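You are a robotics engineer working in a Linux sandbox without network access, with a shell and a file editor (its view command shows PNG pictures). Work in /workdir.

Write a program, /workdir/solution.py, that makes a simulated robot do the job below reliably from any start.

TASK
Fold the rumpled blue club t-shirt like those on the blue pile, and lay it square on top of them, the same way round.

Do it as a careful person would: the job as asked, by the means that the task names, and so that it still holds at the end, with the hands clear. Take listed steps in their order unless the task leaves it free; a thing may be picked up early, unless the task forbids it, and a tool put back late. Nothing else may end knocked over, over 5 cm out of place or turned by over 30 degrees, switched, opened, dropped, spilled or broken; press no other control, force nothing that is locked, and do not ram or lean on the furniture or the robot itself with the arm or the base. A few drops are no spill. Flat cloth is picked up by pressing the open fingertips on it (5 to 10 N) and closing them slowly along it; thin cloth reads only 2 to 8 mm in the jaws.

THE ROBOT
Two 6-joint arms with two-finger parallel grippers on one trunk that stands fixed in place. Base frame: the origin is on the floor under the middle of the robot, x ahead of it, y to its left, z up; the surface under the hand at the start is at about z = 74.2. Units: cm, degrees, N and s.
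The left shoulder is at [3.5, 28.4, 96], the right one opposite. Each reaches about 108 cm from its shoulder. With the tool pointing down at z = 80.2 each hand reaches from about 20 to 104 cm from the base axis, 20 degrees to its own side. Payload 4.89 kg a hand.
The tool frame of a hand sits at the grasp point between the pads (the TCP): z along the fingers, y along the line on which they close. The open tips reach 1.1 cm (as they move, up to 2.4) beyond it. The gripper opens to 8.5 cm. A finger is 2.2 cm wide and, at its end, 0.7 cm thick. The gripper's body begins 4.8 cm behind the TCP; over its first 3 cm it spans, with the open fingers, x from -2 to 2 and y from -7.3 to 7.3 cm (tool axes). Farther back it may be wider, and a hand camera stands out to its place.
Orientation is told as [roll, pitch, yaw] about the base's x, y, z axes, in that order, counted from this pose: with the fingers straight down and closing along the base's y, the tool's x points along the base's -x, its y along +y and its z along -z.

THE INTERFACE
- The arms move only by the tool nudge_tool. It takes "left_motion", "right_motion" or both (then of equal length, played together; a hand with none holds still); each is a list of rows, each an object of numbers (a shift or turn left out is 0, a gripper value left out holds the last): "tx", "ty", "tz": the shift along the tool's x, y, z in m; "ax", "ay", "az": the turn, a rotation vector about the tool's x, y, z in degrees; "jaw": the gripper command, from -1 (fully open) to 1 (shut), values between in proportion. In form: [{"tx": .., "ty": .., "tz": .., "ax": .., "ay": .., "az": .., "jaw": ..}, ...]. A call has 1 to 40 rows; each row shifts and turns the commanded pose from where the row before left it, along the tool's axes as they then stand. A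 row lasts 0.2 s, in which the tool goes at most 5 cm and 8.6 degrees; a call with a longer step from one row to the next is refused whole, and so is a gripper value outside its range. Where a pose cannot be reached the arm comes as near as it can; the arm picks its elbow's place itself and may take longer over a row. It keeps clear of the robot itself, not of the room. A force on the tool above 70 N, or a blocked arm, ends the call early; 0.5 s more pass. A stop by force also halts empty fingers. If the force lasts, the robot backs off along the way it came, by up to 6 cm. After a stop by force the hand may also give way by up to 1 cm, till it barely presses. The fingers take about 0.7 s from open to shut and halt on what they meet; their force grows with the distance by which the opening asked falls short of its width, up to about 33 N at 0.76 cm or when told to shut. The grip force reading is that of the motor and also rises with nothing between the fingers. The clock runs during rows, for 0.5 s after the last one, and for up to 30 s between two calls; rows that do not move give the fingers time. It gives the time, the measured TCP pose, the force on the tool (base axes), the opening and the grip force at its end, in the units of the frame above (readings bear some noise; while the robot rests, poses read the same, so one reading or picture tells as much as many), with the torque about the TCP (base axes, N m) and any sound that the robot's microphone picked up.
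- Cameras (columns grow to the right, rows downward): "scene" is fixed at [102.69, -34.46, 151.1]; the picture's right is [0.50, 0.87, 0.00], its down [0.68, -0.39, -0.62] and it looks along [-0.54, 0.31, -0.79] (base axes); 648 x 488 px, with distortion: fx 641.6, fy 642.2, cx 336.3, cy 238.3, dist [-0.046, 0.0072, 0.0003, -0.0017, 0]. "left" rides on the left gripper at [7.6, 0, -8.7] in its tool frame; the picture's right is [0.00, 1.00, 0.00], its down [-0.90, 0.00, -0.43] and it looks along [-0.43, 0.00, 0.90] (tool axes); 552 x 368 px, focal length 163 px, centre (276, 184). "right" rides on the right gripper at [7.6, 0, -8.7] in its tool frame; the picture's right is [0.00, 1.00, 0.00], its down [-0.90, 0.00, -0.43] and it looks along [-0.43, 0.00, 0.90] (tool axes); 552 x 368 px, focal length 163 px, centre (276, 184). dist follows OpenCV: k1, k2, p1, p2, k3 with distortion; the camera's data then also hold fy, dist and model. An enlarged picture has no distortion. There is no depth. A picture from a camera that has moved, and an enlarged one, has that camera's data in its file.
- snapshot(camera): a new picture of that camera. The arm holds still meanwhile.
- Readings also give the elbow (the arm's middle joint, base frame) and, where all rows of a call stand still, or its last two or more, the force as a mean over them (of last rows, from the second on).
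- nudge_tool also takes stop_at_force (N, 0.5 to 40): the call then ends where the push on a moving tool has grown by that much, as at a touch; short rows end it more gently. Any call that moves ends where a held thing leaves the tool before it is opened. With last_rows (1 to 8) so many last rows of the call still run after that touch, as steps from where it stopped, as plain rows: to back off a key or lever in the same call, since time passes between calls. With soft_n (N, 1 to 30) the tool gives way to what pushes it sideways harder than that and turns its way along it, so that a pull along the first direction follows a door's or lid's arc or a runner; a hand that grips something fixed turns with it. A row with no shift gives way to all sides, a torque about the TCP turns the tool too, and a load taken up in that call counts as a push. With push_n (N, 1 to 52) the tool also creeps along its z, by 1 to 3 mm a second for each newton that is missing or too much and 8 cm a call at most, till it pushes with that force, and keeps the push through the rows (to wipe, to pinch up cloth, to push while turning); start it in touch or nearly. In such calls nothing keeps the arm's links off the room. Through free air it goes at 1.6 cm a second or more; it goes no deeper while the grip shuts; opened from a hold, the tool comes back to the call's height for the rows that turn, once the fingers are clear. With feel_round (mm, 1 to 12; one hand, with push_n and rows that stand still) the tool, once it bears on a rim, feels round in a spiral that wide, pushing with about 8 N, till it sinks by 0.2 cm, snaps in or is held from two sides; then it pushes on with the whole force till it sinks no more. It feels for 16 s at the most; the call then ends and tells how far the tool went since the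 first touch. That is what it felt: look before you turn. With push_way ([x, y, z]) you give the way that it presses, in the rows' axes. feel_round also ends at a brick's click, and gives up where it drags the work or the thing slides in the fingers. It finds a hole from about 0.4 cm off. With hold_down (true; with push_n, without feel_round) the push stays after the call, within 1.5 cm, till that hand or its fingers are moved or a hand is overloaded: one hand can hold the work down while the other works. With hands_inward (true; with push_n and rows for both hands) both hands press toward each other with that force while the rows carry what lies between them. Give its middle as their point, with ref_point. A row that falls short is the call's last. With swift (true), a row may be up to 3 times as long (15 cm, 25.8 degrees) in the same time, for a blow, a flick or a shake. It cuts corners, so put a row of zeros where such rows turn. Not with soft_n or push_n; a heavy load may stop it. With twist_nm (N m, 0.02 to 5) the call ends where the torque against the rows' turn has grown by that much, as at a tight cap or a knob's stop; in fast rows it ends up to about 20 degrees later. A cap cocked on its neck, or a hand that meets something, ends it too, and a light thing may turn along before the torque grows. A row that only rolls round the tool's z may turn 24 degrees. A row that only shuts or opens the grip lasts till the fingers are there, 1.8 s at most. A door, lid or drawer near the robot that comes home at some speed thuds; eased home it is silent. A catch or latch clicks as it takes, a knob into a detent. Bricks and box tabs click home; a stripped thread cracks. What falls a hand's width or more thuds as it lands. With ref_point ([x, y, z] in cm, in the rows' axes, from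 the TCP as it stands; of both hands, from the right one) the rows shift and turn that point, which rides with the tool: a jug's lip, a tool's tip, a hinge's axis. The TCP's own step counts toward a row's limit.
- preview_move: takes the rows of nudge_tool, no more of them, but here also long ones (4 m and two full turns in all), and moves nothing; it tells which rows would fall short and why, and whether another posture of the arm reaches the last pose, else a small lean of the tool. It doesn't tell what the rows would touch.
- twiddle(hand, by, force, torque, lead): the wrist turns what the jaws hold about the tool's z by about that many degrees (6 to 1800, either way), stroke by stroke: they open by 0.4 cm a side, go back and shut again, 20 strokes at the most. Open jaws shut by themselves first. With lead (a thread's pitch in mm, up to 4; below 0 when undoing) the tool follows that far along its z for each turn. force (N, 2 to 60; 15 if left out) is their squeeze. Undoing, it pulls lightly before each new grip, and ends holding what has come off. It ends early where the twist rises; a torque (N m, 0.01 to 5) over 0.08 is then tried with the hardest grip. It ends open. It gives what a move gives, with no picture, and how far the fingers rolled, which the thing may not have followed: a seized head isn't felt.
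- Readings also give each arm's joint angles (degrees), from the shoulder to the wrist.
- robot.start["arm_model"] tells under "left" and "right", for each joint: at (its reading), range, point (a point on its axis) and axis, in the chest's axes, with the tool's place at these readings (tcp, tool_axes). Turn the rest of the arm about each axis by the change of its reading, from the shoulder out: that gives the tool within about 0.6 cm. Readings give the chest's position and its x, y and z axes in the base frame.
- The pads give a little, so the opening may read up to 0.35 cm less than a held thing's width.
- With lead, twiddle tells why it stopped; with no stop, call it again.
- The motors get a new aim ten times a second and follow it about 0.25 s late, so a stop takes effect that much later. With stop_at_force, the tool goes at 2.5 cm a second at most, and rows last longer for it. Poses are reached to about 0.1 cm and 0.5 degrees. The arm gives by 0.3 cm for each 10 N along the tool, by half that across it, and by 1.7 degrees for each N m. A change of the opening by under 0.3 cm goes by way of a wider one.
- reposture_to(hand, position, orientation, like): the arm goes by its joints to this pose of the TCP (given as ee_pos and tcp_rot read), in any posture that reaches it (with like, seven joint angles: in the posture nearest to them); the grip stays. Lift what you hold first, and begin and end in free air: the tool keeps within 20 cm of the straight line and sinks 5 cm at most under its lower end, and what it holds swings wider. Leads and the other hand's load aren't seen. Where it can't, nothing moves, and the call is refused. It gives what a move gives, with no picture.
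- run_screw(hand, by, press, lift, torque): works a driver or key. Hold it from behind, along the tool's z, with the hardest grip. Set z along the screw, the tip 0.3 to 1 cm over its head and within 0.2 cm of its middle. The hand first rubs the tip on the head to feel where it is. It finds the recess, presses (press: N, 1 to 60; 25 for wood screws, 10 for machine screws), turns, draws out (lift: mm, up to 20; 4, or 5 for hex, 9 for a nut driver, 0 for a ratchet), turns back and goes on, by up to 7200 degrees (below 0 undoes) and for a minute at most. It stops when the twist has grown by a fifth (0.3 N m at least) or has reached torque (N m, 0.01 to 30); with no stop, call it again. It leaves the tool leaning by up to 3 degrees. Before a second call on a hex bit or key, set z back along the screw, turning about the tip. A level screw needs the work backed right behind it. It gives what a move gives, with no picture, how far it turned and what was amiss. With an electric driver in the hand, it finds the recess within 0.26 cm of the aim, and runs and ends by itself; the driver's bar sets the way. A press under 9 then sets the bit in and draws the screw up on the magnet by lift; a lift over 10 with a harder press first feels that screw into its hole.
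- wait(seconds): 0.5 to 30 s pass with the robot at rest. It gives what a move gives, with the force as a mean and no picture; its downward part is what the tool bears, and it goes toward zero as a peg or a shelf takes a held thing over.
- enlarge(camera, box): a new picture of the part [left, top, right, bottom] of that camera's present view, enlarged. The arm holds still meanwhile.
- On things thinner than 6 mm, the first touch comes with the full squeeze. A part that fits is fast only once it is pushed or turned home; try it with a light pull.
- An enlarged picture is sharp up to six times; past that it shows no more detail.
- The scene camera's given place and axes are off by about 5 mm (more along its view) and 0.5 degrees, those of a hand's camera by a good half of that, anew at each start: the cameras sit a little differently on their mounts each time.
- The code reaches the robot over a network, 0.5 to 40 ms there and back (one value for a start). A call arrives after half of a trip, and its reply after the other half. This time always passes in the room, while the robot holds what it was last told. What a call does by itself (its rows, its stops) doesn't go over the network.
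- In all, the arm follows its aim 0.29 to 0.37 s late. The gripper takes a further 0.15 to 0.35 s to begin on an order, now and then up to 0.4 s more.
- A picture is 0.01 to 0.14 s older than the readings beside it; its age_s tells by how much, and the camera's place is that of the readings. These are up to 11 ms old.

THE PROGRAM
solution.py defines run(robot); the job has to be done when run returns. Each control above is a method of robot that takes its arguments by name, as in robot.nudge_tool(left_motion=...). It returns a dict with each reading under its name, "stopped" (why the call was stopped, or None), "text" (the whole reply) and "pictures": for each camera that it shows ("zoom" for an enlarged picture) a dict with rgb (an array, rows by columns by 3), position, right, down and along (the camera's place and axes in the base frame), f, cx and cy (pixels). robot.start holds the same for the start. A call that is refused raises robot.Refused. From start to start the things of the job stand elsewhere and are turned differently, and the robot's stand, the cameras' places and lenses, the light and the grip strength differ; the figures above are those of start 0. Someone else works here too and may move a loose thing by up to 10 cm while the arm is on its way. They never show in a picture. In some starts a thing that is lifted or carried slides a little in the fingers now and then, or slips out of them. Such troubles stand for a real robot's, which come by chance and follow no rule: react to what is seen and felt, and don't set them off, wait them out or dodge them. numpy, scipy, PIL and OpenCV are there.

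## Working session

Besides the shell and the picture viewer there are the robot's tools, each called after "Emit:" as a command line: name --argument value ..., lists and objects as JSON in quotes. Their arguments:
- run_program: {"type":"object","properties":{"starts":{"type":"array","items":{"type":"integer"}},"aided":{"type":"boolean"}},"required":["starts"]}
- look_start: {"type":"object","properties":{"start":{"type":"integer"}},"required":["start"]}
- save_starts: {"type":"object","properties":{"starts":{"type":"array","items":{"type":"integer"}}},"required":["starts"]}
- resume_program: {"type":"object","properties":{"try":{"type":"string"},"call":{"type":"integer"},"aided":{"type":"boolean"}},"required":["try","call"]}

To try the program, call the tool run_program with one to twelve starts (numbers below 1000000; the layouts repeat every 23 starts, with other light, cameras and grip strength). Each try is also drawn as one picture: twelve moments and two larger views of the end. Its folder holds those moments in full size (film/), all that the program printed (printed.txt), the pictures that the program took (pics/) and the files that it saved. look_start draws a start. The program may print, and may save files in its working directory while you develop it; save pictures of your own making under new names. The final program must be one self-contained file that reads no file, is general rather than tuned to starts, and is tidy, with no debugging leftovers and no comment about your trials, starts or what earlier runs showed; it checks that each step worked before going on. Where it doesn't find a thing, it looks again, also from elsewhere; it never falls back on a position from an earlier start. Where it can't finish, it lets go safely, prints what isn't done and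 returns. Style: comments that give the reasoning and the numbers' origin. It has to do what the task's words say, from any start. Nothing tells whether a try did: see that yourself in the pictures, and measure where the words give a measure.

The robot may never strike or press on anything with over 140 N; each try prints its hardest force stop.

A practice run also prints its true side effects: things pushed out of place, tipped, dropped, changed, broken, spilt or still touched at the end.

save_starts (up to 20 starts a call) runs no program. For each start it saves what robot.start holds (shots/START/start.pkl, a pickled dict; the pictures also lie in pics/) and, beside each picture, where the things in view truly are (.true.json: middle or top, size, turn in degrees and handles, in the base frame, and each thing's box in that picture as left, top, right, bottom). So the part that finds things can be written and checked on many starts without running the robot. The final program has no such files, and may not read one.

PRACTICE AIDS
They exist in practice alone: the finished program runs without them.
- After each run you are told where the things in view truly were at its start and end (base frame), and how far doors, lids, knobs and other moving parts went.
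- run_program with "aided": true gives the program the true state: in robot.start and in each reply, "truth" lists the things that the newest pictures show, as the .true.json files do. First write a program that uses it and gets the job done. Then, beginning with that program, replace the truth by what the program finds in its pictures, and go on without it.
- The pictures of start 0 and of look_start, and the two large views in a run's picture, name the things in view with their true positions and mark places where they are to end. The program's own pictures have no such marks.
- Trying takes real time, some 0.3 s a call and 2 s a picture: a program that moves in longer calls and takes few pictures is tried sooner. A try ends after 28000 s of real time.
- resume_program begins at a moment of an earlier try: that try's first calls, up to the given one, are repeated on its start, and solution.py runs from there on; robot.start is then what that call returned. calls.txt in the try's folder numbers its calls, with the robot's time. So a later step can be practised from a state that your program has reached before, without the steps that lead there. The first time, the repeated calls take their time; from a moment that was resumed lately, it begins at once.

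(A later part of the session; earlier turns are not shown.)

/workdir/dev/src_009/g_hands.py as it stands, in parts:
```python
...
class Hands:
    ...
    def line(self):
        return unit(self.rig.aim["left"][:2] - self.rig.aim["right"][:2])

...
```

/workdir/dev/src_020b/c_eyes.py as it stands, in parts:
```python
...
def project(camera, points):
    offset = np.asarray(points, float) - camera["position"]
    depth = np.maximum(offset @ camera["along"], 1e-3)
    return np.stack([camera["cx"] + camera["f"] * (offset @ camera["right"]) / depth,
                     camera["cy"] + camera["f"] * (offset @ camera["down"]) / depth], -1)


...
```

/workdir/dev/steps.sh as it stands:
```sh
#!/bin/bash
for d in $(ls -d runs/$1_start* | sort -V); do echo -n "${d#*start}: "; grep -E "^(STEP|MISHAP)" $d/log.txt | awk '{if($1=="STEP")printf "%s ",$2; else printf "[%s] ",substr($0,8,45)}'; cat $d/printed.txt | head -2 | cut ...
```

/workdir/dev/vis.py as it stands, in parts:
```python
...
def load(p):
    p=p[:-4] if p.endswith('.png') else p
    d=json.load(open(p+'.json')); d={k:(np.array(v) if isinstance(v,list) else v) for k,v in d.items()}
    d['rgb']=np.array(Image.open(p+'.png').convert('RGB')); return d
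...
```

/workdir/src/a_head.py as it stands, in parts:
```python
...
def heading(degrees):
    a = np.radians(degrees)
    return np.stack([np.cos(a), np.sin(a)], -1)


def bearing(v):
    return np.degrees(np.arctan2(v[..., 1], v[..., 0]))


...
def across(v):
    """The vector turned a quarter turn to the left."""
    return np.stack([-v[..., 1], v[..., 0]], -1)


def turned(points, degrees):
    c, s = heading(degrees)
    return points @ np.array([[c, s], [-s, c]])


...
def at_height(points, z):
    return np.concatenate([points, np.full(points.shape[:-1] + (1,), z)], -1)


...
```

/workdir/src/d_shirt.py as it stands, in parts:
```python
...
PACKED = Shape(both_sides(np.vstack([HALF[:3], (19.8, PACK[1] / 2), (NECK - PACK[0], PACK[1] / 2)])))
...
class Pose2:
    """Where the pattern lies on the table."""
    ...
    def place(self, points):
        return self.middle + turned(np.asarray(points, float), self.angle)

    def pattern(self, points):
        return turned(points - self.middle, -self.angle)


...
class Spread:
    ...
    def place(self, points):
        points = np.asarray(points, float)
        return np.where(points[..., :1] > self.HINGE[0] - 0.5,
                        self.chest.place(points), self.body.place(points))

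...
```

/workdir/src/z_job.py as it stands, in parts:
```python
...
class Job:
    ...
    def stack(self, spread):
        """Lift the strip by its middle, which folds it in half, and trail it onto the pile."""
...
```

Emit:
run_program --starts '[207,208,209,210,211,212,213,214,215,216,217,218]' --aided false

```text
start 207: the program ran to its end; ended at 487 s after 173 calls; force stops 0; side effects: none; picture: runs/021_start207/film.png
truly, at the start (base frame, cm): blue club t-shirt middle [78.2, -9.6, 76.2]; folded blue t-shirt middle [50.0, -11.3, 77.1], turned -89.0 degrees; folded blue t-shirt middle [51.0, -10.9, 75.0], turned -91.0 degrees
truly, at the end (base frame, cm): blue club t-shirt middle [49.4, -10.0, 79.4]

start 208: the program ran to its end; ended at 444 s after 154 calls; force stops 0; side effects: none; picture: runs/021_start208/film.png
truly, at the start (base frame, cm): blue club t-shirt middle [70.5, 15.1, 76.2]; folded blue t-shirt middle [50.4, -0.9, 77.1], turned -44.0 degrees; folded blue t-shirt middle [50.8, 0.1, 75.0], turned -46.0 degrees; door lever middle [78.5, 73.1, 102.1], turned to -0.0 degrees (shut 0.0, open 40.0)
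truly, at the end (base frame, cm): blue club t-shirt middle [49.7, -1.6, 79.6]; door middle [58.1, 93.5, 99.9], turned to 0.0 degrees (shut 0.0, open 100.0); door lever middle [78.5, 73.1, 102.1], turned to -0.0 degrees (shut 0.0, open 40.0)
truly, parts that move: door lever turns from 0 (shut) to 40 (open) degrees: -0 at the start, -0 to -0 on the way, -0 at the end; door turns from 0 (shut) to 100 (open) degrees: 0 at the start, 0 to 0 on the way, 0 at the end

start 209: the program ran to its end; ended at 376 s after 126 calls; force stops 0; side effects: none; picture: runs/021_start209/film.png
truly, at the start (base frame, cm): blue club t-shirt middle [82.6, -22.2, 76.2]; folded blue t-shirt middle [55.0, -26.2, 77.1], turned -89.0 degrees; folded blue t-shirt middle [56.0, -25.8, 75.0], turned -91.0 degrees
truly, at the end (base frame, cm): blue club t-shirt middle [54.0, -25.6, 79.6]; brown mailer right front ear middle [28.2, 74.5, 74.1], turned to -0.0 degrees (shut 90.0, open 0.0); brown mailer right inner wall middle [35.2, 82.2, 74.1], turned to -0.0 degrees (shut 90.0, open 0.0)
truly, parts that move: brown mailer right inner wall turns from 90 (shut) to 0 (open) degrees: -0 at the start, -0 to -0 on the way, -0 at the end; brown mailer front wall turns from 90 (shut) to 0 (open) degrees: 0 at the start, 0 to 0 on the way, 0 at the end; brown mailer right front ear turns from 90 (shut) to 0 (open) degrees: -0 at the start, -0 to -0 on the way, -0 at the end

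start 210: the program ran to its end; ended at 230 s after 81 calls; force stops 0; side effects: none; picture: runs/021_start210/film.png
truly, at the start (base frame, cm): blue club t-shirt middle [79.1, 20.0, 76.2]; folded blue t-shirt middle [53.9, 2.6, 77.1], turned -44.0 degrees; folded blue t-shirt middle [54.3, 3.6, 75.0], turned -46.0 degrees; door lever middle [82.1, 76.6, 102.1], turned to -0.0 degrees (shut 0.0, open 40.0)
truly, at the end (base frame, cm): blue club t-shirt middle [53.6, 1.5, 79.5]
truly, parts that move: door lever turns from 0 (shut) to 40 (open) degrees: -0 at the start, -0 to -0 on the way, -0 at the end

start 211: the program ran to its end; ended at 517 s after 175 calls; force stops 0; side effects: none; picture: runs/021_start211/film.png
truly, at the start (base frame, cm): blue club t-shirt middle [77.9, -35.0, 76.2]; folded blue t-shirt middle [50.0, -31.2, 77.1], turned -89.0 degrees; folded blue t-shirt middle [51.0, -30.8, 75.0], turned -91.0 degrees
truly, at the end (base frame, cm): blue club t-shirt middle [49.0, -31.0, 79.6]; brown mailer right front ear middle [23.2, 69.4, 74.1], turned to -0.0 degrees (shut 90.0, open 0.0); brown mailer right inner wall middle [30.2, 77.2, 74.1], turned to -0.0 degrees (shut 90.0, open 0.0); brown mailer right wall top middle [27.2, 77.2, 74.1], turned to -0.0 degrees (shut 90.0, open 0.0); folded blue t-shirt middle [49.8, -30.5, 77.1], turned -85.0 degrees; brown mailer right outer wall middle [24.1, 77.2, 74.1], turned to -0.0 degrees (shut 90.0, open 0.0)
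truly, parts that move: brown mailer right front ear turns from 90 (shut) to 0 (open) degrees: -0 at the start, -0 to -0 on the way, -0 at the end; brown mailer right inner wall turns from 90 (shut) to 0 (open) degrees: -0 at the start, -0 to -0 on the way, -0 at the end; brown mailer right wall top turns from 90 (shut) to 0 (open) degrees: -0 at the start, -0 to -0 on the way, -0 at the end; brown mailer right outer wall turns from 90 (shut) to 0 (open) degrees: -0 at the start, -0 to -0 on the way, -0 at the end

start 212: the program ran to its end; ended at 260 s after 95 calls; force stops 0; side effects: none; picture: runs/021_start212/film.png
truly, at the start (base frame, cm): blue club t-shirt middle [77.8, 27.5, 76.2]; folded blue t-shirt middle [57.5, 6.2, 77.1], turned -44.0 degrees; folded blue t-shirt middle [57.9, 7.2, 75.0], turned -46.0 degrees
truly, at the end (base frame, cm): blue club t-shirt middle [57.7, 4.4, 79.5]

start 213: the program ran to its end; ended at 440 s after 148 calls; force stops 0; side effects: none; picture: runs/021_start213/film.png
truly, at the start (base frame, cm): blue club t-shirt middle [81.2, -30.8, 76.2]; folded blue t-shirt middle [50.0, -26.2, 77.1], turned -89.0 degrees; folded blue t-shirt middle [51.0, -25.8, 75.0], turned -91.0 degrees
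truly, at the end (base frame, cm): blue club t-shirt middle [49.1, -24.6, 79.4]; brown mailer right front ear middle [23.2, 74.4, 74.1], turned to -0.0 degrees (shut 90.0, open 0.0)
truly, parts that move: brown mailer right front ear turns from 90 (shut) to 0 (open) degrees: -0 at the start, -0 to -0 on the way, -0 at the end

start 214: the program ran to its end; ended at 256 s after 93 calls; force stops 0; side effects: none; picture: runs/021_start214/film.png
truly, at the start (base frame, cm): blue club t-shirt middle [67.7, -8.4, 76.3]; yellow polishing cloth middle [79.4, -38.6, 75.7]; red polishing cloth middle [77.8, -57.9, 76.1]; folded blue t-shirt middle [40.0, -1.3, 77.1], turned -89.0 degrees; folded blue t-shirt middle [41.0, -0.8, 75.0], turned -91.0 degrees
truly, at the end (base frame, cm): blue club t-shirt middle [39.3, -1.4, 79.6]

start 215: the program ran to its end; ended at 215 s after 82 calls; force stops 0; side effects: none; picture: runs/021_start215/film.png
truly, at the start (base frame, cm): blue club t-shirt middle [72.8, 24.7, 76.2]; folded blue t-shirt middle [53.9, 2.6, 77.1], turned -44.0 degrees; folded blue t-shirt middle [54.3, 3.6, 75.0], turned -46.0 degrees; door lever middle [82.1, 76.6, 102.1], turned to -0.0 degrees (shut 0.0, open 40.0)
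truly, at the end (base frame, cm): blue club t-shirt middle [53.6, 2.0, 79.5]
truly, parts that move: door lever turns from 0 (shut) to 40 (open) degrees: -0 at the start, -0 to -0 on the way, -0 at the end

start 216: the program ran to its end; ended at 307 s after 106 calls; force stops 0; side effects: none; picture: runs/021_start216/film.png
truly, at the start (base frame, cm): blue club t-shirt middle [83.9, 27.3, 76.2]; folded blue t-shirt middle [61.0, 9.7, 77.1], turned -44.0 degrees; folded blue t-shirt middle [61.4, 10.7, 75.0], turned -46.0 degrees; door lever middle [89.1, 83.7, 102.1], turned to -0.0 degrees (shut 0.0, open 40.0)
truly, at the end (base frame, cm): blue club t-shirt middle [60.5, 8.7, 79.3]
truly, parts that move: door lever turns from 0 (shut) to 40 (open) degrees: -0 at the start, -0 to -0 on the way, -0 at the end

start 217: the program ran to its end; ended at 980 s after 348 calls; force stops 0; side effects: none; picture: runs/021_start217/film.png
truly, at the start (base frame, cm): blue club t-shirt middle [74.1, -2.8, 76.2]; folded blue t-shirt middle [45.0, 3.7, 77.1], turned -89.0 degrees; folded blue t-shirt middle [46.0, 4.1, 75.0], turned -91.0 degrees; yellow polishing cloth middle [84.4, -33.7, 75.7]
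truly, at the end (base frame, cm): blue club t-shirt middle [44.2, 3.9, 79.5]

start 218: the program ran to its end; ended at 229 s after 79 calls; force stops 0; side effects: none; picture: runs/021_start218/film.png
truly, at the start (base frame, cm): blue club t-shirt middle [75.2, -1.0, 76.2]; yellow polishing cloth middle [84.4, -33.6, 75.7]; folded blue t-shirt middle [45.0, 3.7, 77.1], turned -89.0 degrees; folded blue t-shirt middle [46.0, 4.2, 75.0], turned -91.0 degrees; red polishing cloth middle [82.8, -52.9, 76.1]
truly, at the end (base frame, cm): blue club t-shirt middle [44.2, 3.9, 79.6]
```

```bash
cd /workdir; cp -r src dev/src_021; bash dev/steps.sh 021; cat runs/021_start*/printed.txt; grep -H SQUARE runs/021_start*/log.txt; python3 dev/final.py 021 207 208 209 210 211 212 213 214 215 216 217 218
```

```text
207: corner ends flank flank crease tuck corner ends corner ends flank crease tuck stack 
208: corner ends flank flank [nothing in the left hand] corner ends flank crease flank crease tuck stack 
209: corner ends flank corner ends flank crease tuck draw stack 
210: corner ends flank crease tuck stack 
211: corner ends flank flank flank corner ends corner ends flank crease tuck draw stack 
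212: corner ends flank flank crease tuck stack 
213: corner ends corner ends flank corner ends flank crease tuck draw stack 
214: corner ends flank flank crease tuck stack 
215: corner ends flank crease tuck stack 
216: corner ends corner ends flank crease tuck stack 
217: corner ends flank crease flank crease flank crease flank corner ends corner ends flank crease flank crease flank crease flank corner ends corner ends flank crease tuck stack 
218: corner ends flank crease tuck stack 
runs/021_start207/log.txt:SQUARE turn 4.1 shift 0.8 print 1.3 off 0.7 overhang 4.7 area 410.1
runs/021_start208/log.txt:SQUARE turn 2.1 shift 0.4 print 0.2 off 0.5 overhang 0.4 area 423.4
runs/021_start209/log.txt:SQUARE turn 0.1 shift 0.6 print 1.1 off 0.4 overhang 2.1 area 407.9
runs/021_start210/log.txt:SQUARE turn 0.5 shift 0.7 print 0.6 off 0.5 overhang 0.0 area 392.4
runs/021_start211/log.txt:SQUARE turn 0.8 shift 0.1 print 0.4 off 0.6 overhang 0.0 area 388.8
runs/021_start212/log.txt:SQUARE turn 2.3 shift 1.0 print 2.0 off 0.5 overhang 3.8 area 409.8
runs/021_start213/log.txt:SQUARE turn 1.4 shift 0.5 print 0.9 off 0.4 overhang 1.9 area 434.1
runs/021_start214/log.txt:SQUARE turn 1.0 shift 0.5 print 0.6 off 0.7 overhang 0.0 area 395.6
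runs/021_start215/log.txt:SQUARE turn 3.4 shift 0.2 print 1.4 off 0.5 overhang 0.0 area 418.4
runs/021_start216/log.txt:SQUARE turn 4.2 shift 0.3 print 0.3 off 0.7 overhang 3.3 area 434.2
runs/021_start217/log.txt:SQUARE turn 2.6 shift 0.3 print 0.9 off 0.6 overhang 0.3 area 395.9
runs/021_start218/log.txt:SQUARE turn 1.5 shift 0.7 print 1.6 off 0.5 overhang 0.0 area 397.0
207 x -10.9 11.5 y -9.5 12.2 widths [16.9 19.4 20.9 21.6] strip collar,hem [17.9 18.2] print [0.5 1.2] 88
208 x -11.8 11.0 y -11.4 10.4 widths [17.6 19.  20.8 21.5] strip collar,hem [17.8 18.4] print [-0.1 -0.1] 96
209 x -11.9 10.7 y -10.0 12.0 widths [17.4 18.1 21.3 21.6] strip collar,hem [16.6 17.5] print [-0.3 -1.1] 83
210 x -11.7 11.2 y -10.7 9.2 widths [16.9 17.6 19.  19.9] strip collar,hem [18.4 16.5] print [ 0.4 -0.4] 91
211 x -11.1 10.5 y -10.0 10.3 widths [18.1 19.  19.6 20.2] strip collar,hem [17.6 17.6] print [-0.1 -0.3] 92
212 x -11.6 11.2 y -12.1 9.6 widths [17.5 18.8 20.4 21.7] strip collar,hem [17.2 18. ] print [ 0.6 -2. ] 89
213 x -11.8 11.1 y -10.4 11.8 widths [18.4 19.5 21.3 22.1] strip collar,hem [17.5 19. ] print [ 0.9 -0.3] 92
214 x -11.0 10.9 y -10.7 9.9 widths [18.4 18.8 19.9 20.5] strip collar,hem [18.4 17. ] print [0.4 0.5] 91
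215 x -11.3 11.4 y -11.2 11.0 widths [16.8 19.1 21.  22.1] strip collar,hem [17.6 18.2] print [ 1.4 -0.4] 97
216 x -11.6 11.2 y -12.1 10.5 widths [18.5 20.5 21.8 21.9] strip collar,hem [16.6 16.7] print [-0.3 -0.2] 77
217 x -11.5 10.9 y -11.7 10.0 widths [17.1 18.3 20.  21.6] strip collar,hem [17.8 17.3] print [ 0.9 -0.1] 91
218 x -11.1 12.0 y -10.5 10.1 widths [16.6 17.9 19.3 20.5] strip collar,hem [17.  17.6] print [ 0.8 -1.4] 78
```

View /workdir/dev/m.png

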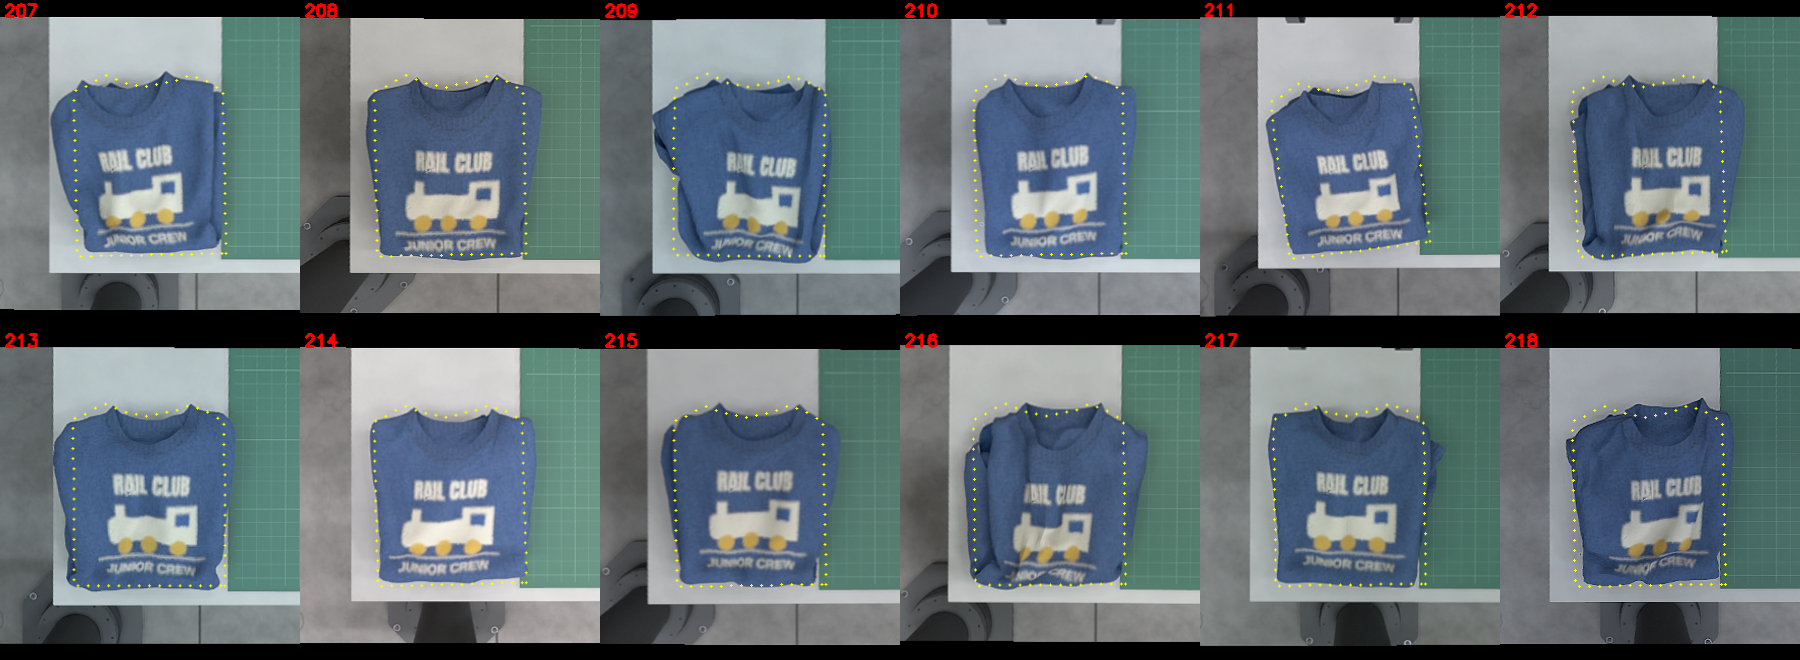

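View /workdir/runs/021_start216/film.png

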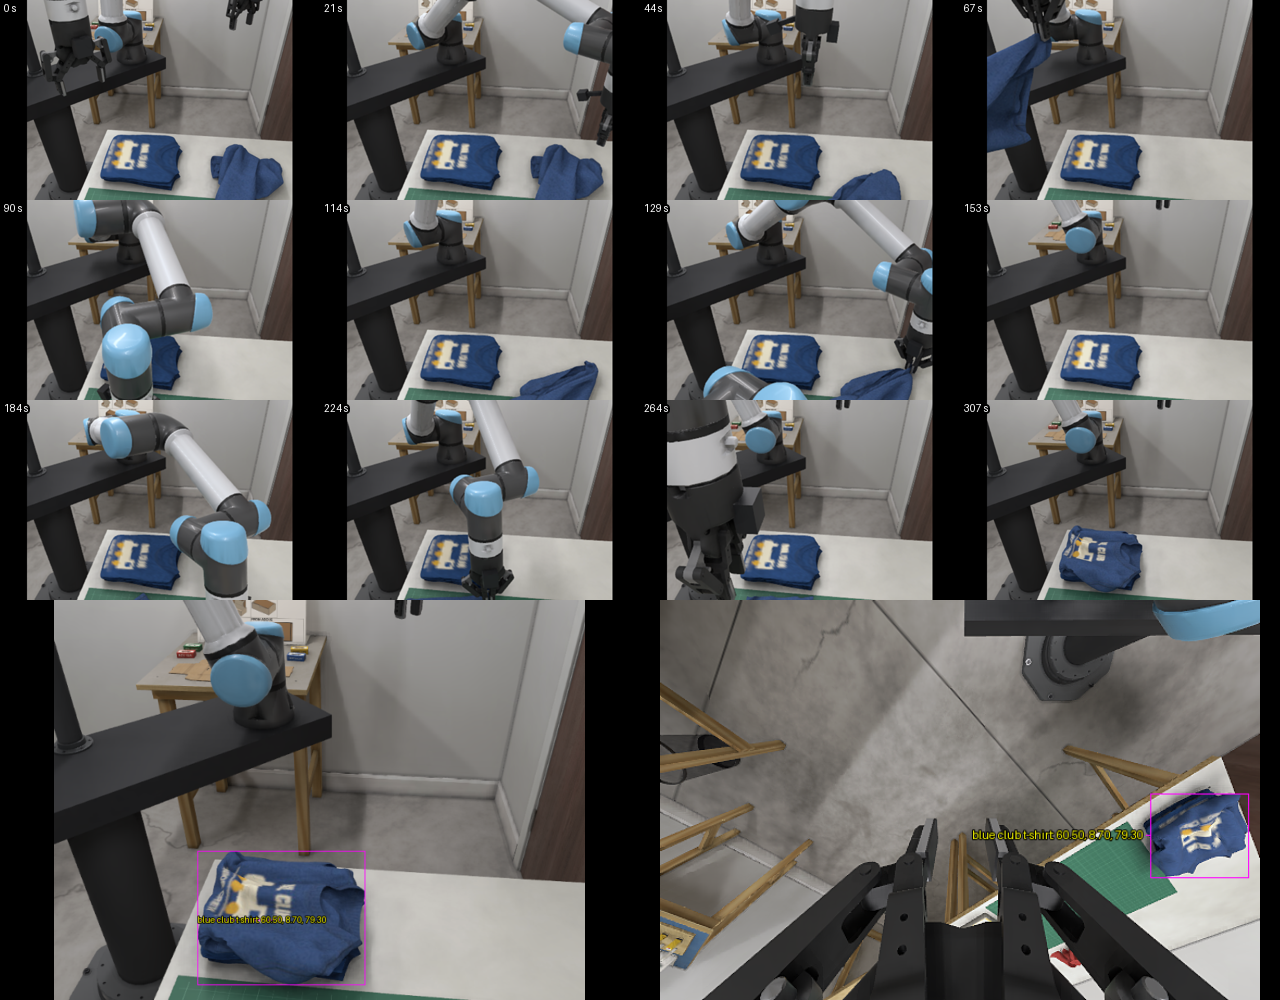

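```bash
cd /workdir; ls runs/021_start216 runs/021_start216/film; cat dev/seq.py; cat dev/all.py; cat dev/final.py
```

```text
runs/021_start216:
calls.txt
film
film.png
log.txt
pics
printed.txt
s06.png
s08.png
s10.png
s12.png
s14.png
s16.png
s18.png
s20.png
solution.py
v01.pkl
v01.png
v02.pkl
v02.png
v03.pkl
v03.png
v04.pkl
v04.png
v05.pkl
v05.png
v06.pkl
v06.png
v07.pkl
v07.png
v08.pkl
v08.png
v09.pkl
v09.png
v10.pkl
v10.png
v11.pkl
v11.png
v12.pkl
v12.png
v13.pkl
v13.png
v14.pkl
v14.png
v15.pkl
v15.png
v16.pkl
v16.png
v17.pkl
v17.png
v18.pkl
v18.png
v19.pkl
v19.png
v20.pkl
v20.png
v21.pkl
v21.png
v22.pkl
v22.png

runs/021_start216/film:
00_0s.png
01_21s.png
02_44s.png
03_67s.png
04_90s.png
05_114s.png
06_129s.png
07_153s.png
08_184s.png
09_224s.png
10_264s.png
11_307s.png
# seq.py RUN W name COLS starts : for each step of that name, the raw view before (with the pinches) and after
import sys, glob, re, pickle, numpy as np, cv2
run, W, name = sys.argv[1], int(sys.argv[2]), sys.argv[3]
def tile(d,n,lab,grips=()):
    im=cv2.imread(f'{d}/v{n:02d}.png'); v=pickle.load(open(f'{d}/v{n:02d}.pkl','rb'))
    for g in grips:
        for s in (1,-1):
            a=np.radians(g[3]); p=np.array(g[:2])+s*2.5*np.array([-np.sin(a),np.cos(a)]); t=1.1*np.array([np.cos(a),np.sin(a)])
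            f=lambda p: tuple(np.int32((v['high']-p)*v['scale'])[::-1].tolist())
            cv2.line(im,f(p-t),f(p+t),(0,0,255),2)
    k=min(W/im.shape[1], W*0.85/im.shape[0]); im=cv2.resize(im,None,fx=k,fy=k,interpolation=cv2.INTER_AREA if k<1 else cv2.INTER_CUBIC)
    im=np.uint8(255*(im/255.)**0.75)
    im=np.pad(im,((0,int(W*.85)+2-im.shape[0]),(0,W+2-im.shape[1]),(0,0)))
    for y,t in ((12,lab[0]),(im.shape[0]-5,lab[1][-W//6:])):
        cv2.putText(im,t,(2,y),0,0.35,(0,0,0),3);cv2.putText(im,t,(2,y),0,0.35,(255,255,255),1)
    return im
tiles=[]
for s in sys.argv[5:]:
    d=f'runs/{run}_start{s}'; st={}; n=0; pend=None
    for l in open(d+'/log.txt'):
        w=l.split()
        if l.startswith('STATE'):
            n=int(w[1]); t=' '.join(w[4:]).replace('[ ','[').replace('  ',' '); st.setdefault(n,t)
            if pend and n!=pend[0]:
                tiles+=[tile(d,pend[0],(f'{s}/{pend[0]} before '+pend[2],st[pend[0]]),pend[1]), tile(d,n,(f'{s}/{n} after '+pend[3],t))]; pend=None
        if l.startswith('STEP') and w[1]==name: pend=[n,[eval(x) for x in re.findall(r'\[.*?\]',l)],'','']
        if pend and 'push_n' in l: pend[2]=','.join(x[2:] for x in w if x.startswith('w0'))
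        if pend and l.startswith('span'): pend[3]=l.strip()
C=int(sys.argv[4])
while len(tiles)%C: tiles.append(tiles[0]*0)
cv2.imwrite('dev/m.png',np.vstack([np.hstack(tiles[i:i+C]) for i in range(0,len(tiles),C)]))
# all.py RUN W COLS starts : every state picture of these starts
import sys, glob, numpy as np, cv2
run, W, C = sys.argv[1], int(sys.argv[2]), int(sys.argv[3]); rows=[]
for s in sys.argv[4:]:
    s,_,rng=s.partition(':'); lo,hi=(map(int,rng.split('-')) if rng else (0,999))
    d=f'runs/{run}_start{s}'; fs=sorted(glob.glob(d+'/s[0-9]*.png')); vs=sorted(glob.glob(d+'/v[0-9]*.png'))
    if vs and (not fs or vs[-1][-6:]>fs[-1][-6:]): fs.append(vs[-1])
    st={}; nx={}; n=0
    for l in open(d+'/log.txt'):
        w=l.split()
        if l.startswith('STATE'): n=int(w[1]); st[n]=' '.join(w[4:]).replace('[ ','[').replace('  ',' ')
        if l.startswith('STEP'): nx[n]=nx.get(n,'')+' '+w[1]
        if 'push_n' in l: nx[n]=nx.get(n,'')+' '+','.join(x[2:] for x in w if x.startswith('w0'))
        if l.startswith('MISHAP'): nx[n]=nx.get(n,'')+'!'
    r=[]
    for f in fs:
        n=int(f[-6:-4])
        if not lo<=n<=hi: continue
        im=cv2.imread(f); k=min(W/im.shape[1], W*0.85/im.shape[0]); im=cv2.resize(im,None,fx=k,fy=k,interpolation=cv2.INTER_AREA)
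        im=np.pad(im,((0,int(W*.85)+2-im.shape[0]),(0,W+2-im.shape[1]),(0,0)))
        t=st.get(n,''); K=W//6
        for y,lab in ((12,f'{s}/{n}'+nx.get(n,'')),(im.shape[0]-16,t[:K]),(im.shape[0]-5,t[K:])):
            cv2.putText(im,lab,(2,y),0,0.35,(0,0,0),3);cv2.putText(im,lab,(2,y),0,0.35,(255,255,255),1)
        r.append(im)
    rows+=r
while len(rows)%C: rows.append(rows[0]*0)
cv2.imwrite('dev/m.png',np.vstack([np.hstack(rows[i:i+C]) for i in range(0,len(rows),C)]))
# final.py RUN starts : the last view of the pile, in the pile's frame, with the pile's outline and measures
import sys; sys.path.insert(0,'/workdir/dev')
from off import *
import glob, re
tiles=[]
for s in sys.argv[2:]:
    d=f'/workdir/runs/{sys.argv[1]}_start{s}'; n=0; sq=None
    for l in open(d+'/log.txt'):
        w=l.split()
        if l.startswith('view'): n=int(w[1])
        if l.startswith('pile') and w[1]!='None': m=re.match(r'pile \[(.*), (.*)\] (\S+)',l); P=list(map(float,m.groups()))
        if l.startswith('STATE'): st=l
        if l.startswith('SQUARE'): sq=(n,P,st,l)
    if not sq: continue
    n,P,st,l=sq; v=pickle.load(open(f'{d}/v{n:02d}.pkl','rb')); pile=S.Pose2(P[2],np.array(P[:2])-S.turned(S.PACK_MIDDLE,P[2]))
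    view=S.View(v['camera'],v['low'],v['high'],v['z'],8); c=S.cloths(view)[0]; q=pile.pattern(c.points)-S.PACK_MIDDLE
    wid=[np.ptp(q[abs(q[:,0]-x)<.5,1]) for x in (-9,-4,1,6)]
    cr=[np.array(eval(re.sub(r'\s+',',',x.strip().replace('[ ','[').replace(' ]',']')))) for x in re.findall(r'\[.*?\]',st)]
    print(s,'x',q[:,0].min().round(1),q[:,0].max().round(1),'y',q[:,1].min().round(1),q[:,1].max().round(1),'widths',np.round(wid,1),'strip collar,hem',sum(cr).round(1),'print',(pile.pattern(c.print_middle())-S.PRINT).round(1),round(c.print_area))
    im=np.ascontiguousarray(np.uint8(255*(view.rgb[::-1,::-1,::-1]/255.)**.75)); px=lambda p: np.int32(np.array(view.shape)[::-1]-1-view.cells(p)[:,::-1])
    for p in px(pile.place(S.PACKED.edge)): cv2.circle(im,tuple(p),1,(0,255,255),-1)
    cv2.putText(im,s,(4,16),0,.55,(0,0,255),2); tiles.append(cv2.resize(im,(300,330)))
while len(tiles)%6: tiles.append(tiles[0]*0)
cv2.imwrite('/workdir/dev/m.png',np.vstack([np.hstack(tiles[i:i+6]) for i in range(0,len(tiles),6)]))
```

```bash
cd /workdir; cat > dev/ends.py <<'E'
# ends.py RUN starts : crop round the pile in the film's last frame
import sys, glob, numpy as np, cv2
tiles=[]
for s in sys.argv[2:]:
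    d=f'/workdir/runs/{sys.argv[1]}_start{s}'; im=cv2.imread(sorted(glob.glob(d+'/film/*.png'))[-1]); f=np.float32(cv2.GaussianBlur(im,(0,0),1))+2
    m=np.uint8((np.log(f[...,0]/f[...,1])>.35)&(np.log(f[...,0]/f[...,2])>.6)&(f[...,1]<110))
    m=cv2.morphologyEx(m,cv2.MORPH_CLOSE,np.ones((9,9)))
    n,l,st,c=cv2.connectedComponentsWithStats(m); k=1+np.argmax(st[1:,4]); x,y,w,h=st[k,:4]; r=int(max(w,h*1.3)*.62); cx,cy=x+w//2,y+h//2
    t=cv2.getRectSubPix(im,(2*r,int(1.5*r)),(float(cx),float(cy))); t=cv2.resize(np.uint8(255*(t/255.)**.75),(440,330),interpolation=cv2.INTER_CUBIC)
    cv2.putText(t,s,(4,16),0,.55,(0,0,255),2); tiles.append(t)
while len(tiles)%4: tiles.append(tiles[0]*0)
cv2.imwrite('/workdir/dev/m.png',np.vstack([np.hstack(tiles[i:i+4]) for i in range(0,len(tiles),4)]))
E
python3 dev/ends.py 021 207 208 209 210 211 212 213 214 215 216 217 218
```

```text
(no output)
```

View /workdir/dev/m.png

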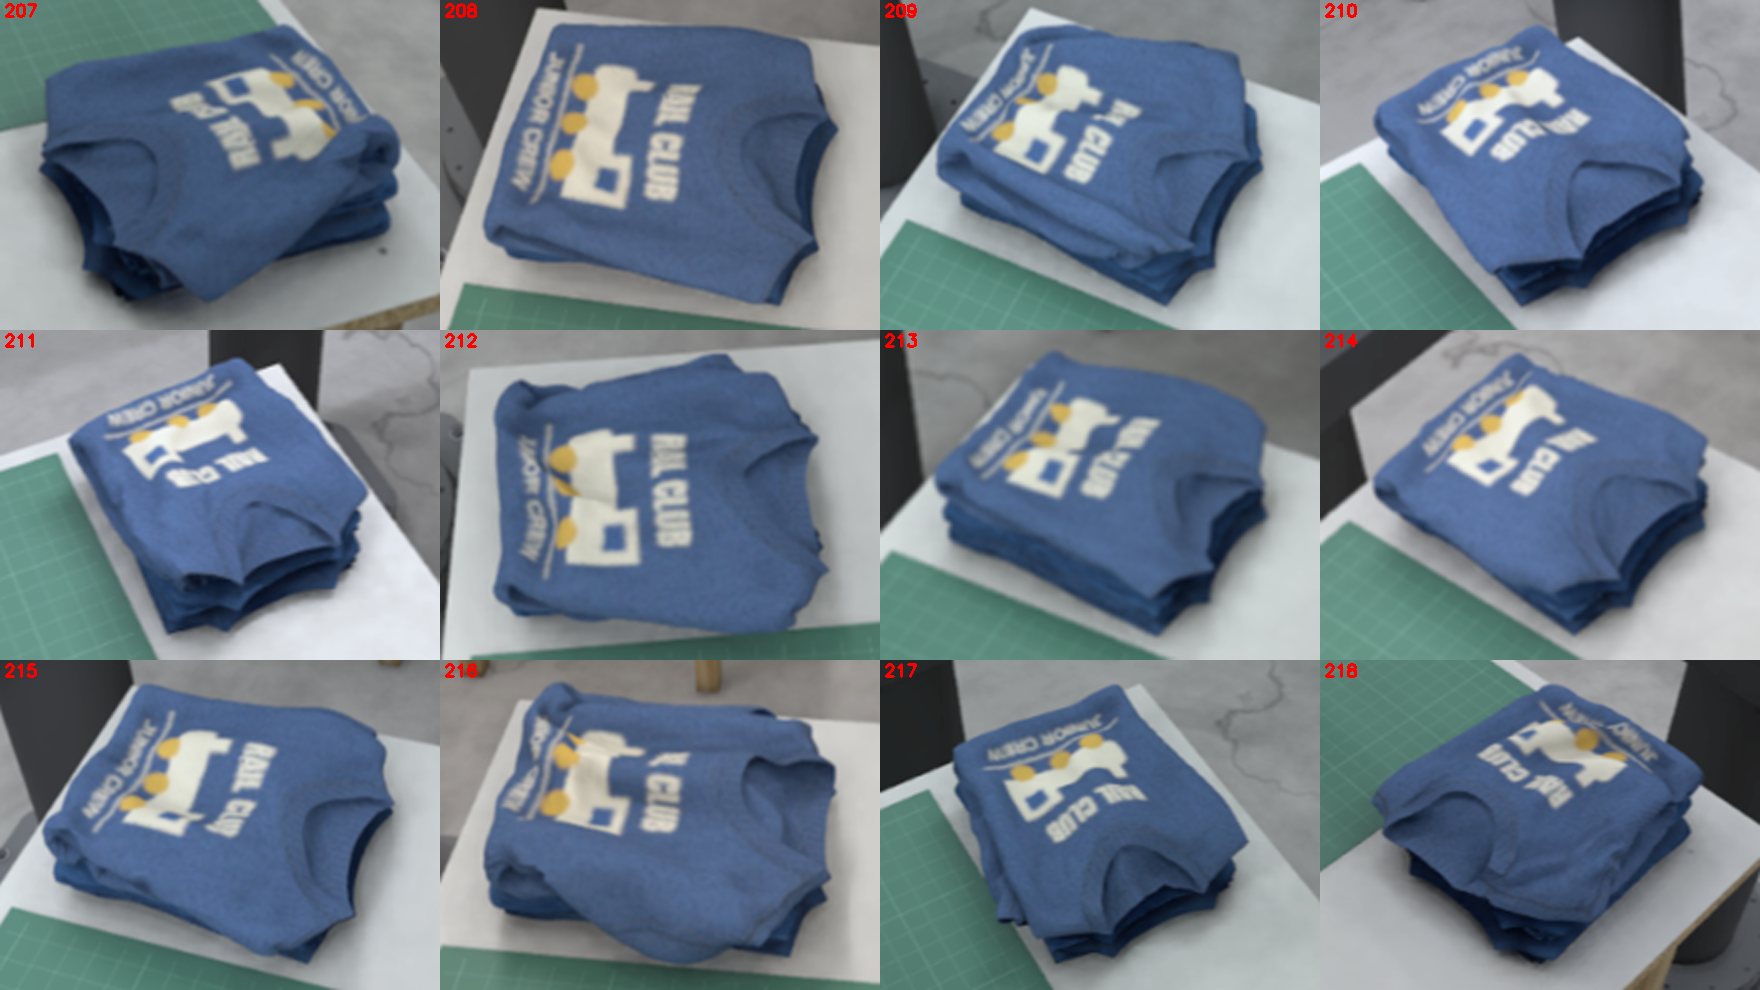

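```bash
cd /workdir; for s in 207 208 209 210 211 212 213 214 215 216 217 218; do echo "== $s"; awk '/^STATE/{st=$0} /option stack/{o=o" "$NF} /^STEP stack/{print st; print o; print $0; f=1} f&&/push_n/{print}' runs/021_start$s/log.txt | cut -c1-260; grep -a "^STATE" runs/021_start$s/log.txt | tail -2 | head -1; done
```

```text
== 207
STATE 31 A782 P108 U0.18 x0.7 p0.6 b-0 [ 7.2 10.3] [10.7  7.9] neat
 8.2 7.0 6.5 6.0
STEP stack left [22.5, -26.2, 74.9, -36.1, 32.3, -23.6] right [29.8, -28.8, 74.2, 143.9, -0.0, 0.0]
   [ 467.5 real  2530] n=7 {'push_n': 8.0}   | l [23.2, -26.8, 75.2, -36.3, 32.3, -24.3] err 1.0 F [-1.2, 1.2, 9.7] w0.65 g15.4 | r [29.9, -28.8, 74.6, 143.9, 0.3, 0.0] err 0.3 F [0.6, -0.6, 8.6] w0.67 g14.6
STATE 29 A1137 P110 U0.34 x2.3 p0.4 b-1 [9.7 8.8] neat
== 208
STATE 28 A795 P106 U0.14 x0.6 p-0.0 b0 [9.  9.6] [8.8 8.8] neat
 4.3 3.5 2.8 2.0
STEP stack left [24.3, -21.3, 74.6, -150.2, -17.4, -9.9] right [18.0, -24.9, 74.5, 29.8, 13.0, 7.4]
   [ 423.5 real  2396] n=7 {'push_n': 8.0}   | l [24.1, -21.5, 74.9, -150.2, -17.3, -10.2] err 0.4 F [-0.9, 1.3, 9.9] w0.72 g6.4 | r [18.2, -24.8, 74.8, 30.0, 13.1, 7.3] err 0.3 F [-1.6, 1.5, 8.2] w0.66 g25.9
STATE 26 A1117 P109 U0.36 x2.2 p0.3 b1 [8.4 9. ] neat
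== 209
STATE 23 A418 P103 U0.16 x0.6 p0.6 b0 [9.5 9.4] [7.1 8.1] neat
 19.2 17.9 16.3 15.4
STEP stack left [13.5, -2.3, 74.6, -115.8, -8.7, -18.0] right [7.0, -2.4, 74.7, -10.8, 24.6, -4.7]
   [ 356.1 real  2108] n=7 {'push_n': 8.0}   | l [13.3, -2.7, 74.9, -115.9, -8.3, -18.4] err 0.5 F [-2.3, -1.2, 9.7] w0.72 g5.6 | r [7.5, -2.5, 75.0, -11.1, 24.8, -4.8] err 0.6 F [4.2, -0.9, 10.4] w0.44 g33.0
STATE 21 A740 P99 U0.21 x0.7 p0.6 b0 [9.5 9.4] [7.1 8.1] neat
== 210
STATE 16 A753 P102 U0.17 x0.7 p0.8 b-0 [ 8.2 10.6] [10.2  5.9] neat
 4.2 3.5 2.6 2.0
STEP stack left [21.4, -15.3, 74.6, -88.6, 0.5, -20.0] right [21.6, -22.0, 74.5, 91.4, -0.4, 15.0]
   [ 210.5 real  1412] n=7 {'push_n': 8.0}   | l [21.4, -15.7, 74.8, -88.7, 0.5, -20.6] err 0.5 F [-1.6, 0.3, 9.1] w0.64 g22.0 | r [21.6, -21.8, 74.8, 91.3, -0.2, 14.9] err 0.3 F [-1.6, 0.6, 8.6] w0.75 g12.9
STATE 14 A1069 P103 U0.27 x1.7 p1.0 b-3 [9.4 6.6] neat
== 211
STATE 31 A543 P57 U0.99 x1.5 p0.5 b-0 [9.  9.1] [8.6 8.5]
 10.3 8.9 8.9 9.1
STEP stack left [8.4, -8.5, 74.8, -20.0, 32.9, -12.0] right [15.0, -8.9, 74.8, -5.0, -29.9, 2.6]
   [ 496.3 real  2618] n=7 {'push_n': 8.0}   | l [9.1, -8.9, 75.0, -19.7, 33.0, -12.4] err 0.9 F [1.0, -0.9, 11.5] w0.65 g16.7 | r [14.7, -8.9, 75.1, -4.8, -29.7, 2.2] err 0.4 F [-0.9, -0.4, 8.9] w0.69 g13.5
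STATE 29 A763 P103 U0.12 x0.6 p0.5 b-0 [9.  9.1] [8.6 8.5] neat
== 212
STATE 18 A764 P102 U0.20 x0.6 p0.6 b0 [9.4 9. ] [7.8 9. ] neat
 7.8 6.9 6.0 5.5
STEP stack left [18.1, -22.3, 74.6, -139.0, -15.1, -13.1] right [11.3, -23.3, 74.5, 11.0, 14.7, 2.9]
   [ 240.0 real  1525] n=7 {'push_n': 8.0}   | l [17.9, -22.6, 74.9, -139.0, -14.8, -13.1] err 0.5 F [-0.1, 1.4, 7.6] w0.54 g17.9 | r [11.5, -23.3, 74.8, 11.1, 14.9, 2.5] err 0.3 F [-0.7, 0.6, 7.9] w0.78 g15.9
STATE 16 A1071 P107 U0.17 x0.5 p0.7 b-2 [8.4 8.8] neat
== 213
STATE 27 A491 P106 U0.17 x0.6 p0.1 b0 [ 9.1 10.5] [8.4 8.5] neat
 9.8 11.7 11.1 10.6
STEP stack left [19.9, -3.3, 74.6, -117.5, -9.2, -17.7] right [12.5, -5.2, 74.5, 17.5, 14.3, 4.5]
   [ 418.2 real  2254] n=7 {'push_n': 8.0}   | l [19.8, -3.7, 74.8, -117.6, -9.0, -18.0] err 0.5 F [-1.1, -0.9, 9.1] w0.5 g15.4 | r [12.7, -5.2, 74.8, 17.6, 14.5, 4.3] err 0.4 F [2.7, 0.6, 8.1] w0.73 g17.8
STATE 25 A799 P105 U0.12 x0.5 p0.1 b0 [ 9.1 10.5] [8.4 8.5] neat
== 214
STATE 17 A758 P97 U0.19 x0.4 p1.2 b-0 [8.7 8.1] [9.7 8.9] neat
 4.6 3.8 2.9 2.1
STEP stack left [20.2, -25.7, 74.7, -148.9, -21.4, -12.9] right [14.0, -29.4, 74.3, 31.1, 4.3, 2.6]
   [ 235.9 real  1628] n=7 {'push_n': 8.0}   | l [20.0, -26.1, 75.0, -149.0, -21.3, -12.8] err 0.5 F [1.1, -1.2, 8.8] w0.7 g21.9 | r [14.2, -29.5, 74.6, 31.2, 4.4, 2.1] err 0.3 F [0.9, -1.5, 8.3] w0.76 g11.4
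STATE 15 A1055 P94 U0.26 x1.1 p1.6 b-1 [8.8 7.7] neat
== 215
STATE 16 A745 P101 U0.31 x1.3 p1.0 b0 [ 8.6 10. ] [9.  8.2] neat
 3.8 2.9 2.2 1.6
STEP stack left [20.3, -4.0, 74.6, -70.6, 6.6, -18.9] right [22.7, -10.8, 74.5, 109.4, -5.0, 14.1]
   [ 197.2 real  1299] n=7 {'push_n': 8.0}   | l [20.4, -4.4, 74.9, -70.6, 6.9, -19.1] err 0.5 F [0.7, 0.0, 8.9] w0.42 g35.3 | r [22.7, -10.6, 74.9, 109.2, -5.0, 13.8] err 0.3 F [0.4, 0.7, 7.7] w0.62 g29.8
STATE 14 A989 P98 U0.29 x1.2 p1.5 b0 [7.9 7.2] neat
== 216
STATE 20 A737 P100 U0.36 x1.0 p0.2 b0 [7.3 7.3] [9.3 9.4] neat
 13.4 11.4 10.1 10.2
STEP stack left [19.0, -23.2, 74.8, -132.8, -20.4, -22.0] right [13.0, -22.9, 74.6, 2.2, 20.0, 0.8]
   [ 285.0 real  1817] n=7 {'push_n': 8.0}   | l [18.7, -23.6, 75.0, -132.9, -20.1, -22.4] err 0.6 F [-1.0, -0.6, 8.6] w0.43 g35.7 | r [13.4, -22.9, 74.9, 2.2, 20.3, 0.4] err 0.4 F [1.1, 0.8, 8.4] w0.71 g9.8
STATE 18 A1017 P104 U0.33 x1.0 p0.6 b3 [6.3 7.4] neat
== 217
STATE 59 A744 P107 U0.16 x0.5 p1.5 b0 [9.1 8.2] [8.7 9.1] neat
 4.4 3.6 2.4 1.8
STEP stack left [24.2, -22.3, 74.5, -160.6, -14.2, -5.0] right [17.8, -24.5, 74.6, 19.4, 18.9, 6.6]
   [ 960.0 real  4258] n=7 {'push_n': 8.0}   | l [24.1, -22.4, 74.7, -160.6, -13.8, -5.1] err 0.4 F [-1.2, 1.6, 7.5] w0.56 g29.4 | r [18.1, -24.5, 74.9, 19.3, 19.4, 6.5] err 0.4 F [1.9, -1.3, 9.0] w0.54 g29.1
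STATE 57 A1024 P109 U0.34 x2.2 p1.8 b0 [8.5 6.7] neat
== 218
STATE 15 A756 P94 U0.39 x1.5 p0.8 b-0 [ 9.2 10.8] [7.8 6.8] neat
 4.4 3.5 2.8 2.2
STEP stack left [20.1, -29.5, 74.6, -129.0, -12.6, -15.5] right [16.0, -34.6, 74.5, 51.0, 9.4, 11.6]
   [ 209.1 real  1352] n=7 {'push_n': 8.0}   | l [20.0, -29.8, 74.9, -129.0, -12.5, -15.5] err 0.4 F [1.2, -0.8, 10.6] w0.56 g30.3 | r [16.2, -34.5, 74.8, 50.9, 9.7, 11.4] err 0.4 F [0.5, 0.7, 9.4] w0.7 g19.6
STATE 13 A1046 P101 U0.37 x1.4 p0.9 b-5 [8.1 7.3] neat
```

```bash
cd /workdir; cat > dev/pre.py <<'E'
# pre.py RUN starts : the strip before the stack step (with the pinches) beside the final pack, both collar up
import sys; sys.path.insert(0,'/workdir/dev')
from off import *
import glob, re
tiles=[]
def upright(v,pose,x0,x1,y,sc=7):
    X,Y=np.meshgrid(np.arange(x1,x0,-1/sc),np.arange(y,-y,-1/sc),indexing='ij'); P=pose.place(np.stack([X,Y],-1))
    px=np.float32(S.project(v['camera'],S.at_height(P,v['z']))-.5); im=cv2.remap(v['camera']['rgb'],px,None,cv2.INTER_CUBIC)[...,::-1]
    f=lambda p:tuple(np.int32((np.array([x1,y])-pose.pattern(np.array(p)))*sc)[::-1].tolist())
    return np.ascontiguousarray(np.uint8(np.clip(300*(im/255.)**.8,0,255))),f
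for s in sys.argv[2:]:
    d=f'/workdir/runs/{sys.argv[1]}_start{s}'; n=0; sq=None
    for l in open(d+'/log.txt'):
        w=l.split()
        if l.startswith('view'): n=int(w[1])
        if l.startswith('pile') and w[1]!='None': m=re.match(r'pile \[(.*), (.*)\] (\S+)',l); P=list(map(float,m.groups()))
        if l.startswith('STATE'): sn=int(w[1])
        if l.startswith('STEP stack'): G=[eval(x) for x in re.findall(r'\[.*?\]',l)]; before=sn
        if l.startswith('SQUARE'): sq=(n,P,before,G)
    if not sq: continue
    n,P,b,G=sq; G=np.array(G); v=pickle.load(open(f'{d}/v{b:02d}.pkl','rb'))
    pose=S.Pose2(S.bearing(G[0,:2]-G[1,:2])-90,G[:,:2].mean(0)); a,f=upright(v,pose,-25,26,13)
    for g in G:
        for k in (1,-1):
            p=g[:2]+k*2.5*S.across(S.heading(g[3])); t=1.1*S.heading(g[3]); cv2.line(a,f(p-t),f(p+t),(0,0,255),2)
    v=pickle.load(open(f'{d}/v{n:02d}.pkl','rb')); pile=S.Pose2(P[2],np.array(P[:2])-S.turned(S.PACK_MIDDLE,P[2]))
    c,f=upright(v,pile,-4,26,15,9)
    for p in pile.place(S.PACKED.edge): cv2.circle(c,f(p),1,(0,255,255),-1)
    c=np.pad(c,((0,len(a)-len(c)),(0,0),(0,0))); cv2.putText(c,s,(4,300),0,.7,(0,0,255),2); tiles.append(np.hstack([a,c]))
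while len(tiles)%4: tiles.append(tiles[0]*0)
cv2.imwrite('/workdir/dev/m.png',np.vstack([np.hstack(tiles[i:i+4]) for i in range(0,len(tiles),4)]))
E
python3 dev/pre.py 021 207 208 209 210 211 212 213 214 215 216 217 218
```

```text
(no output)
```

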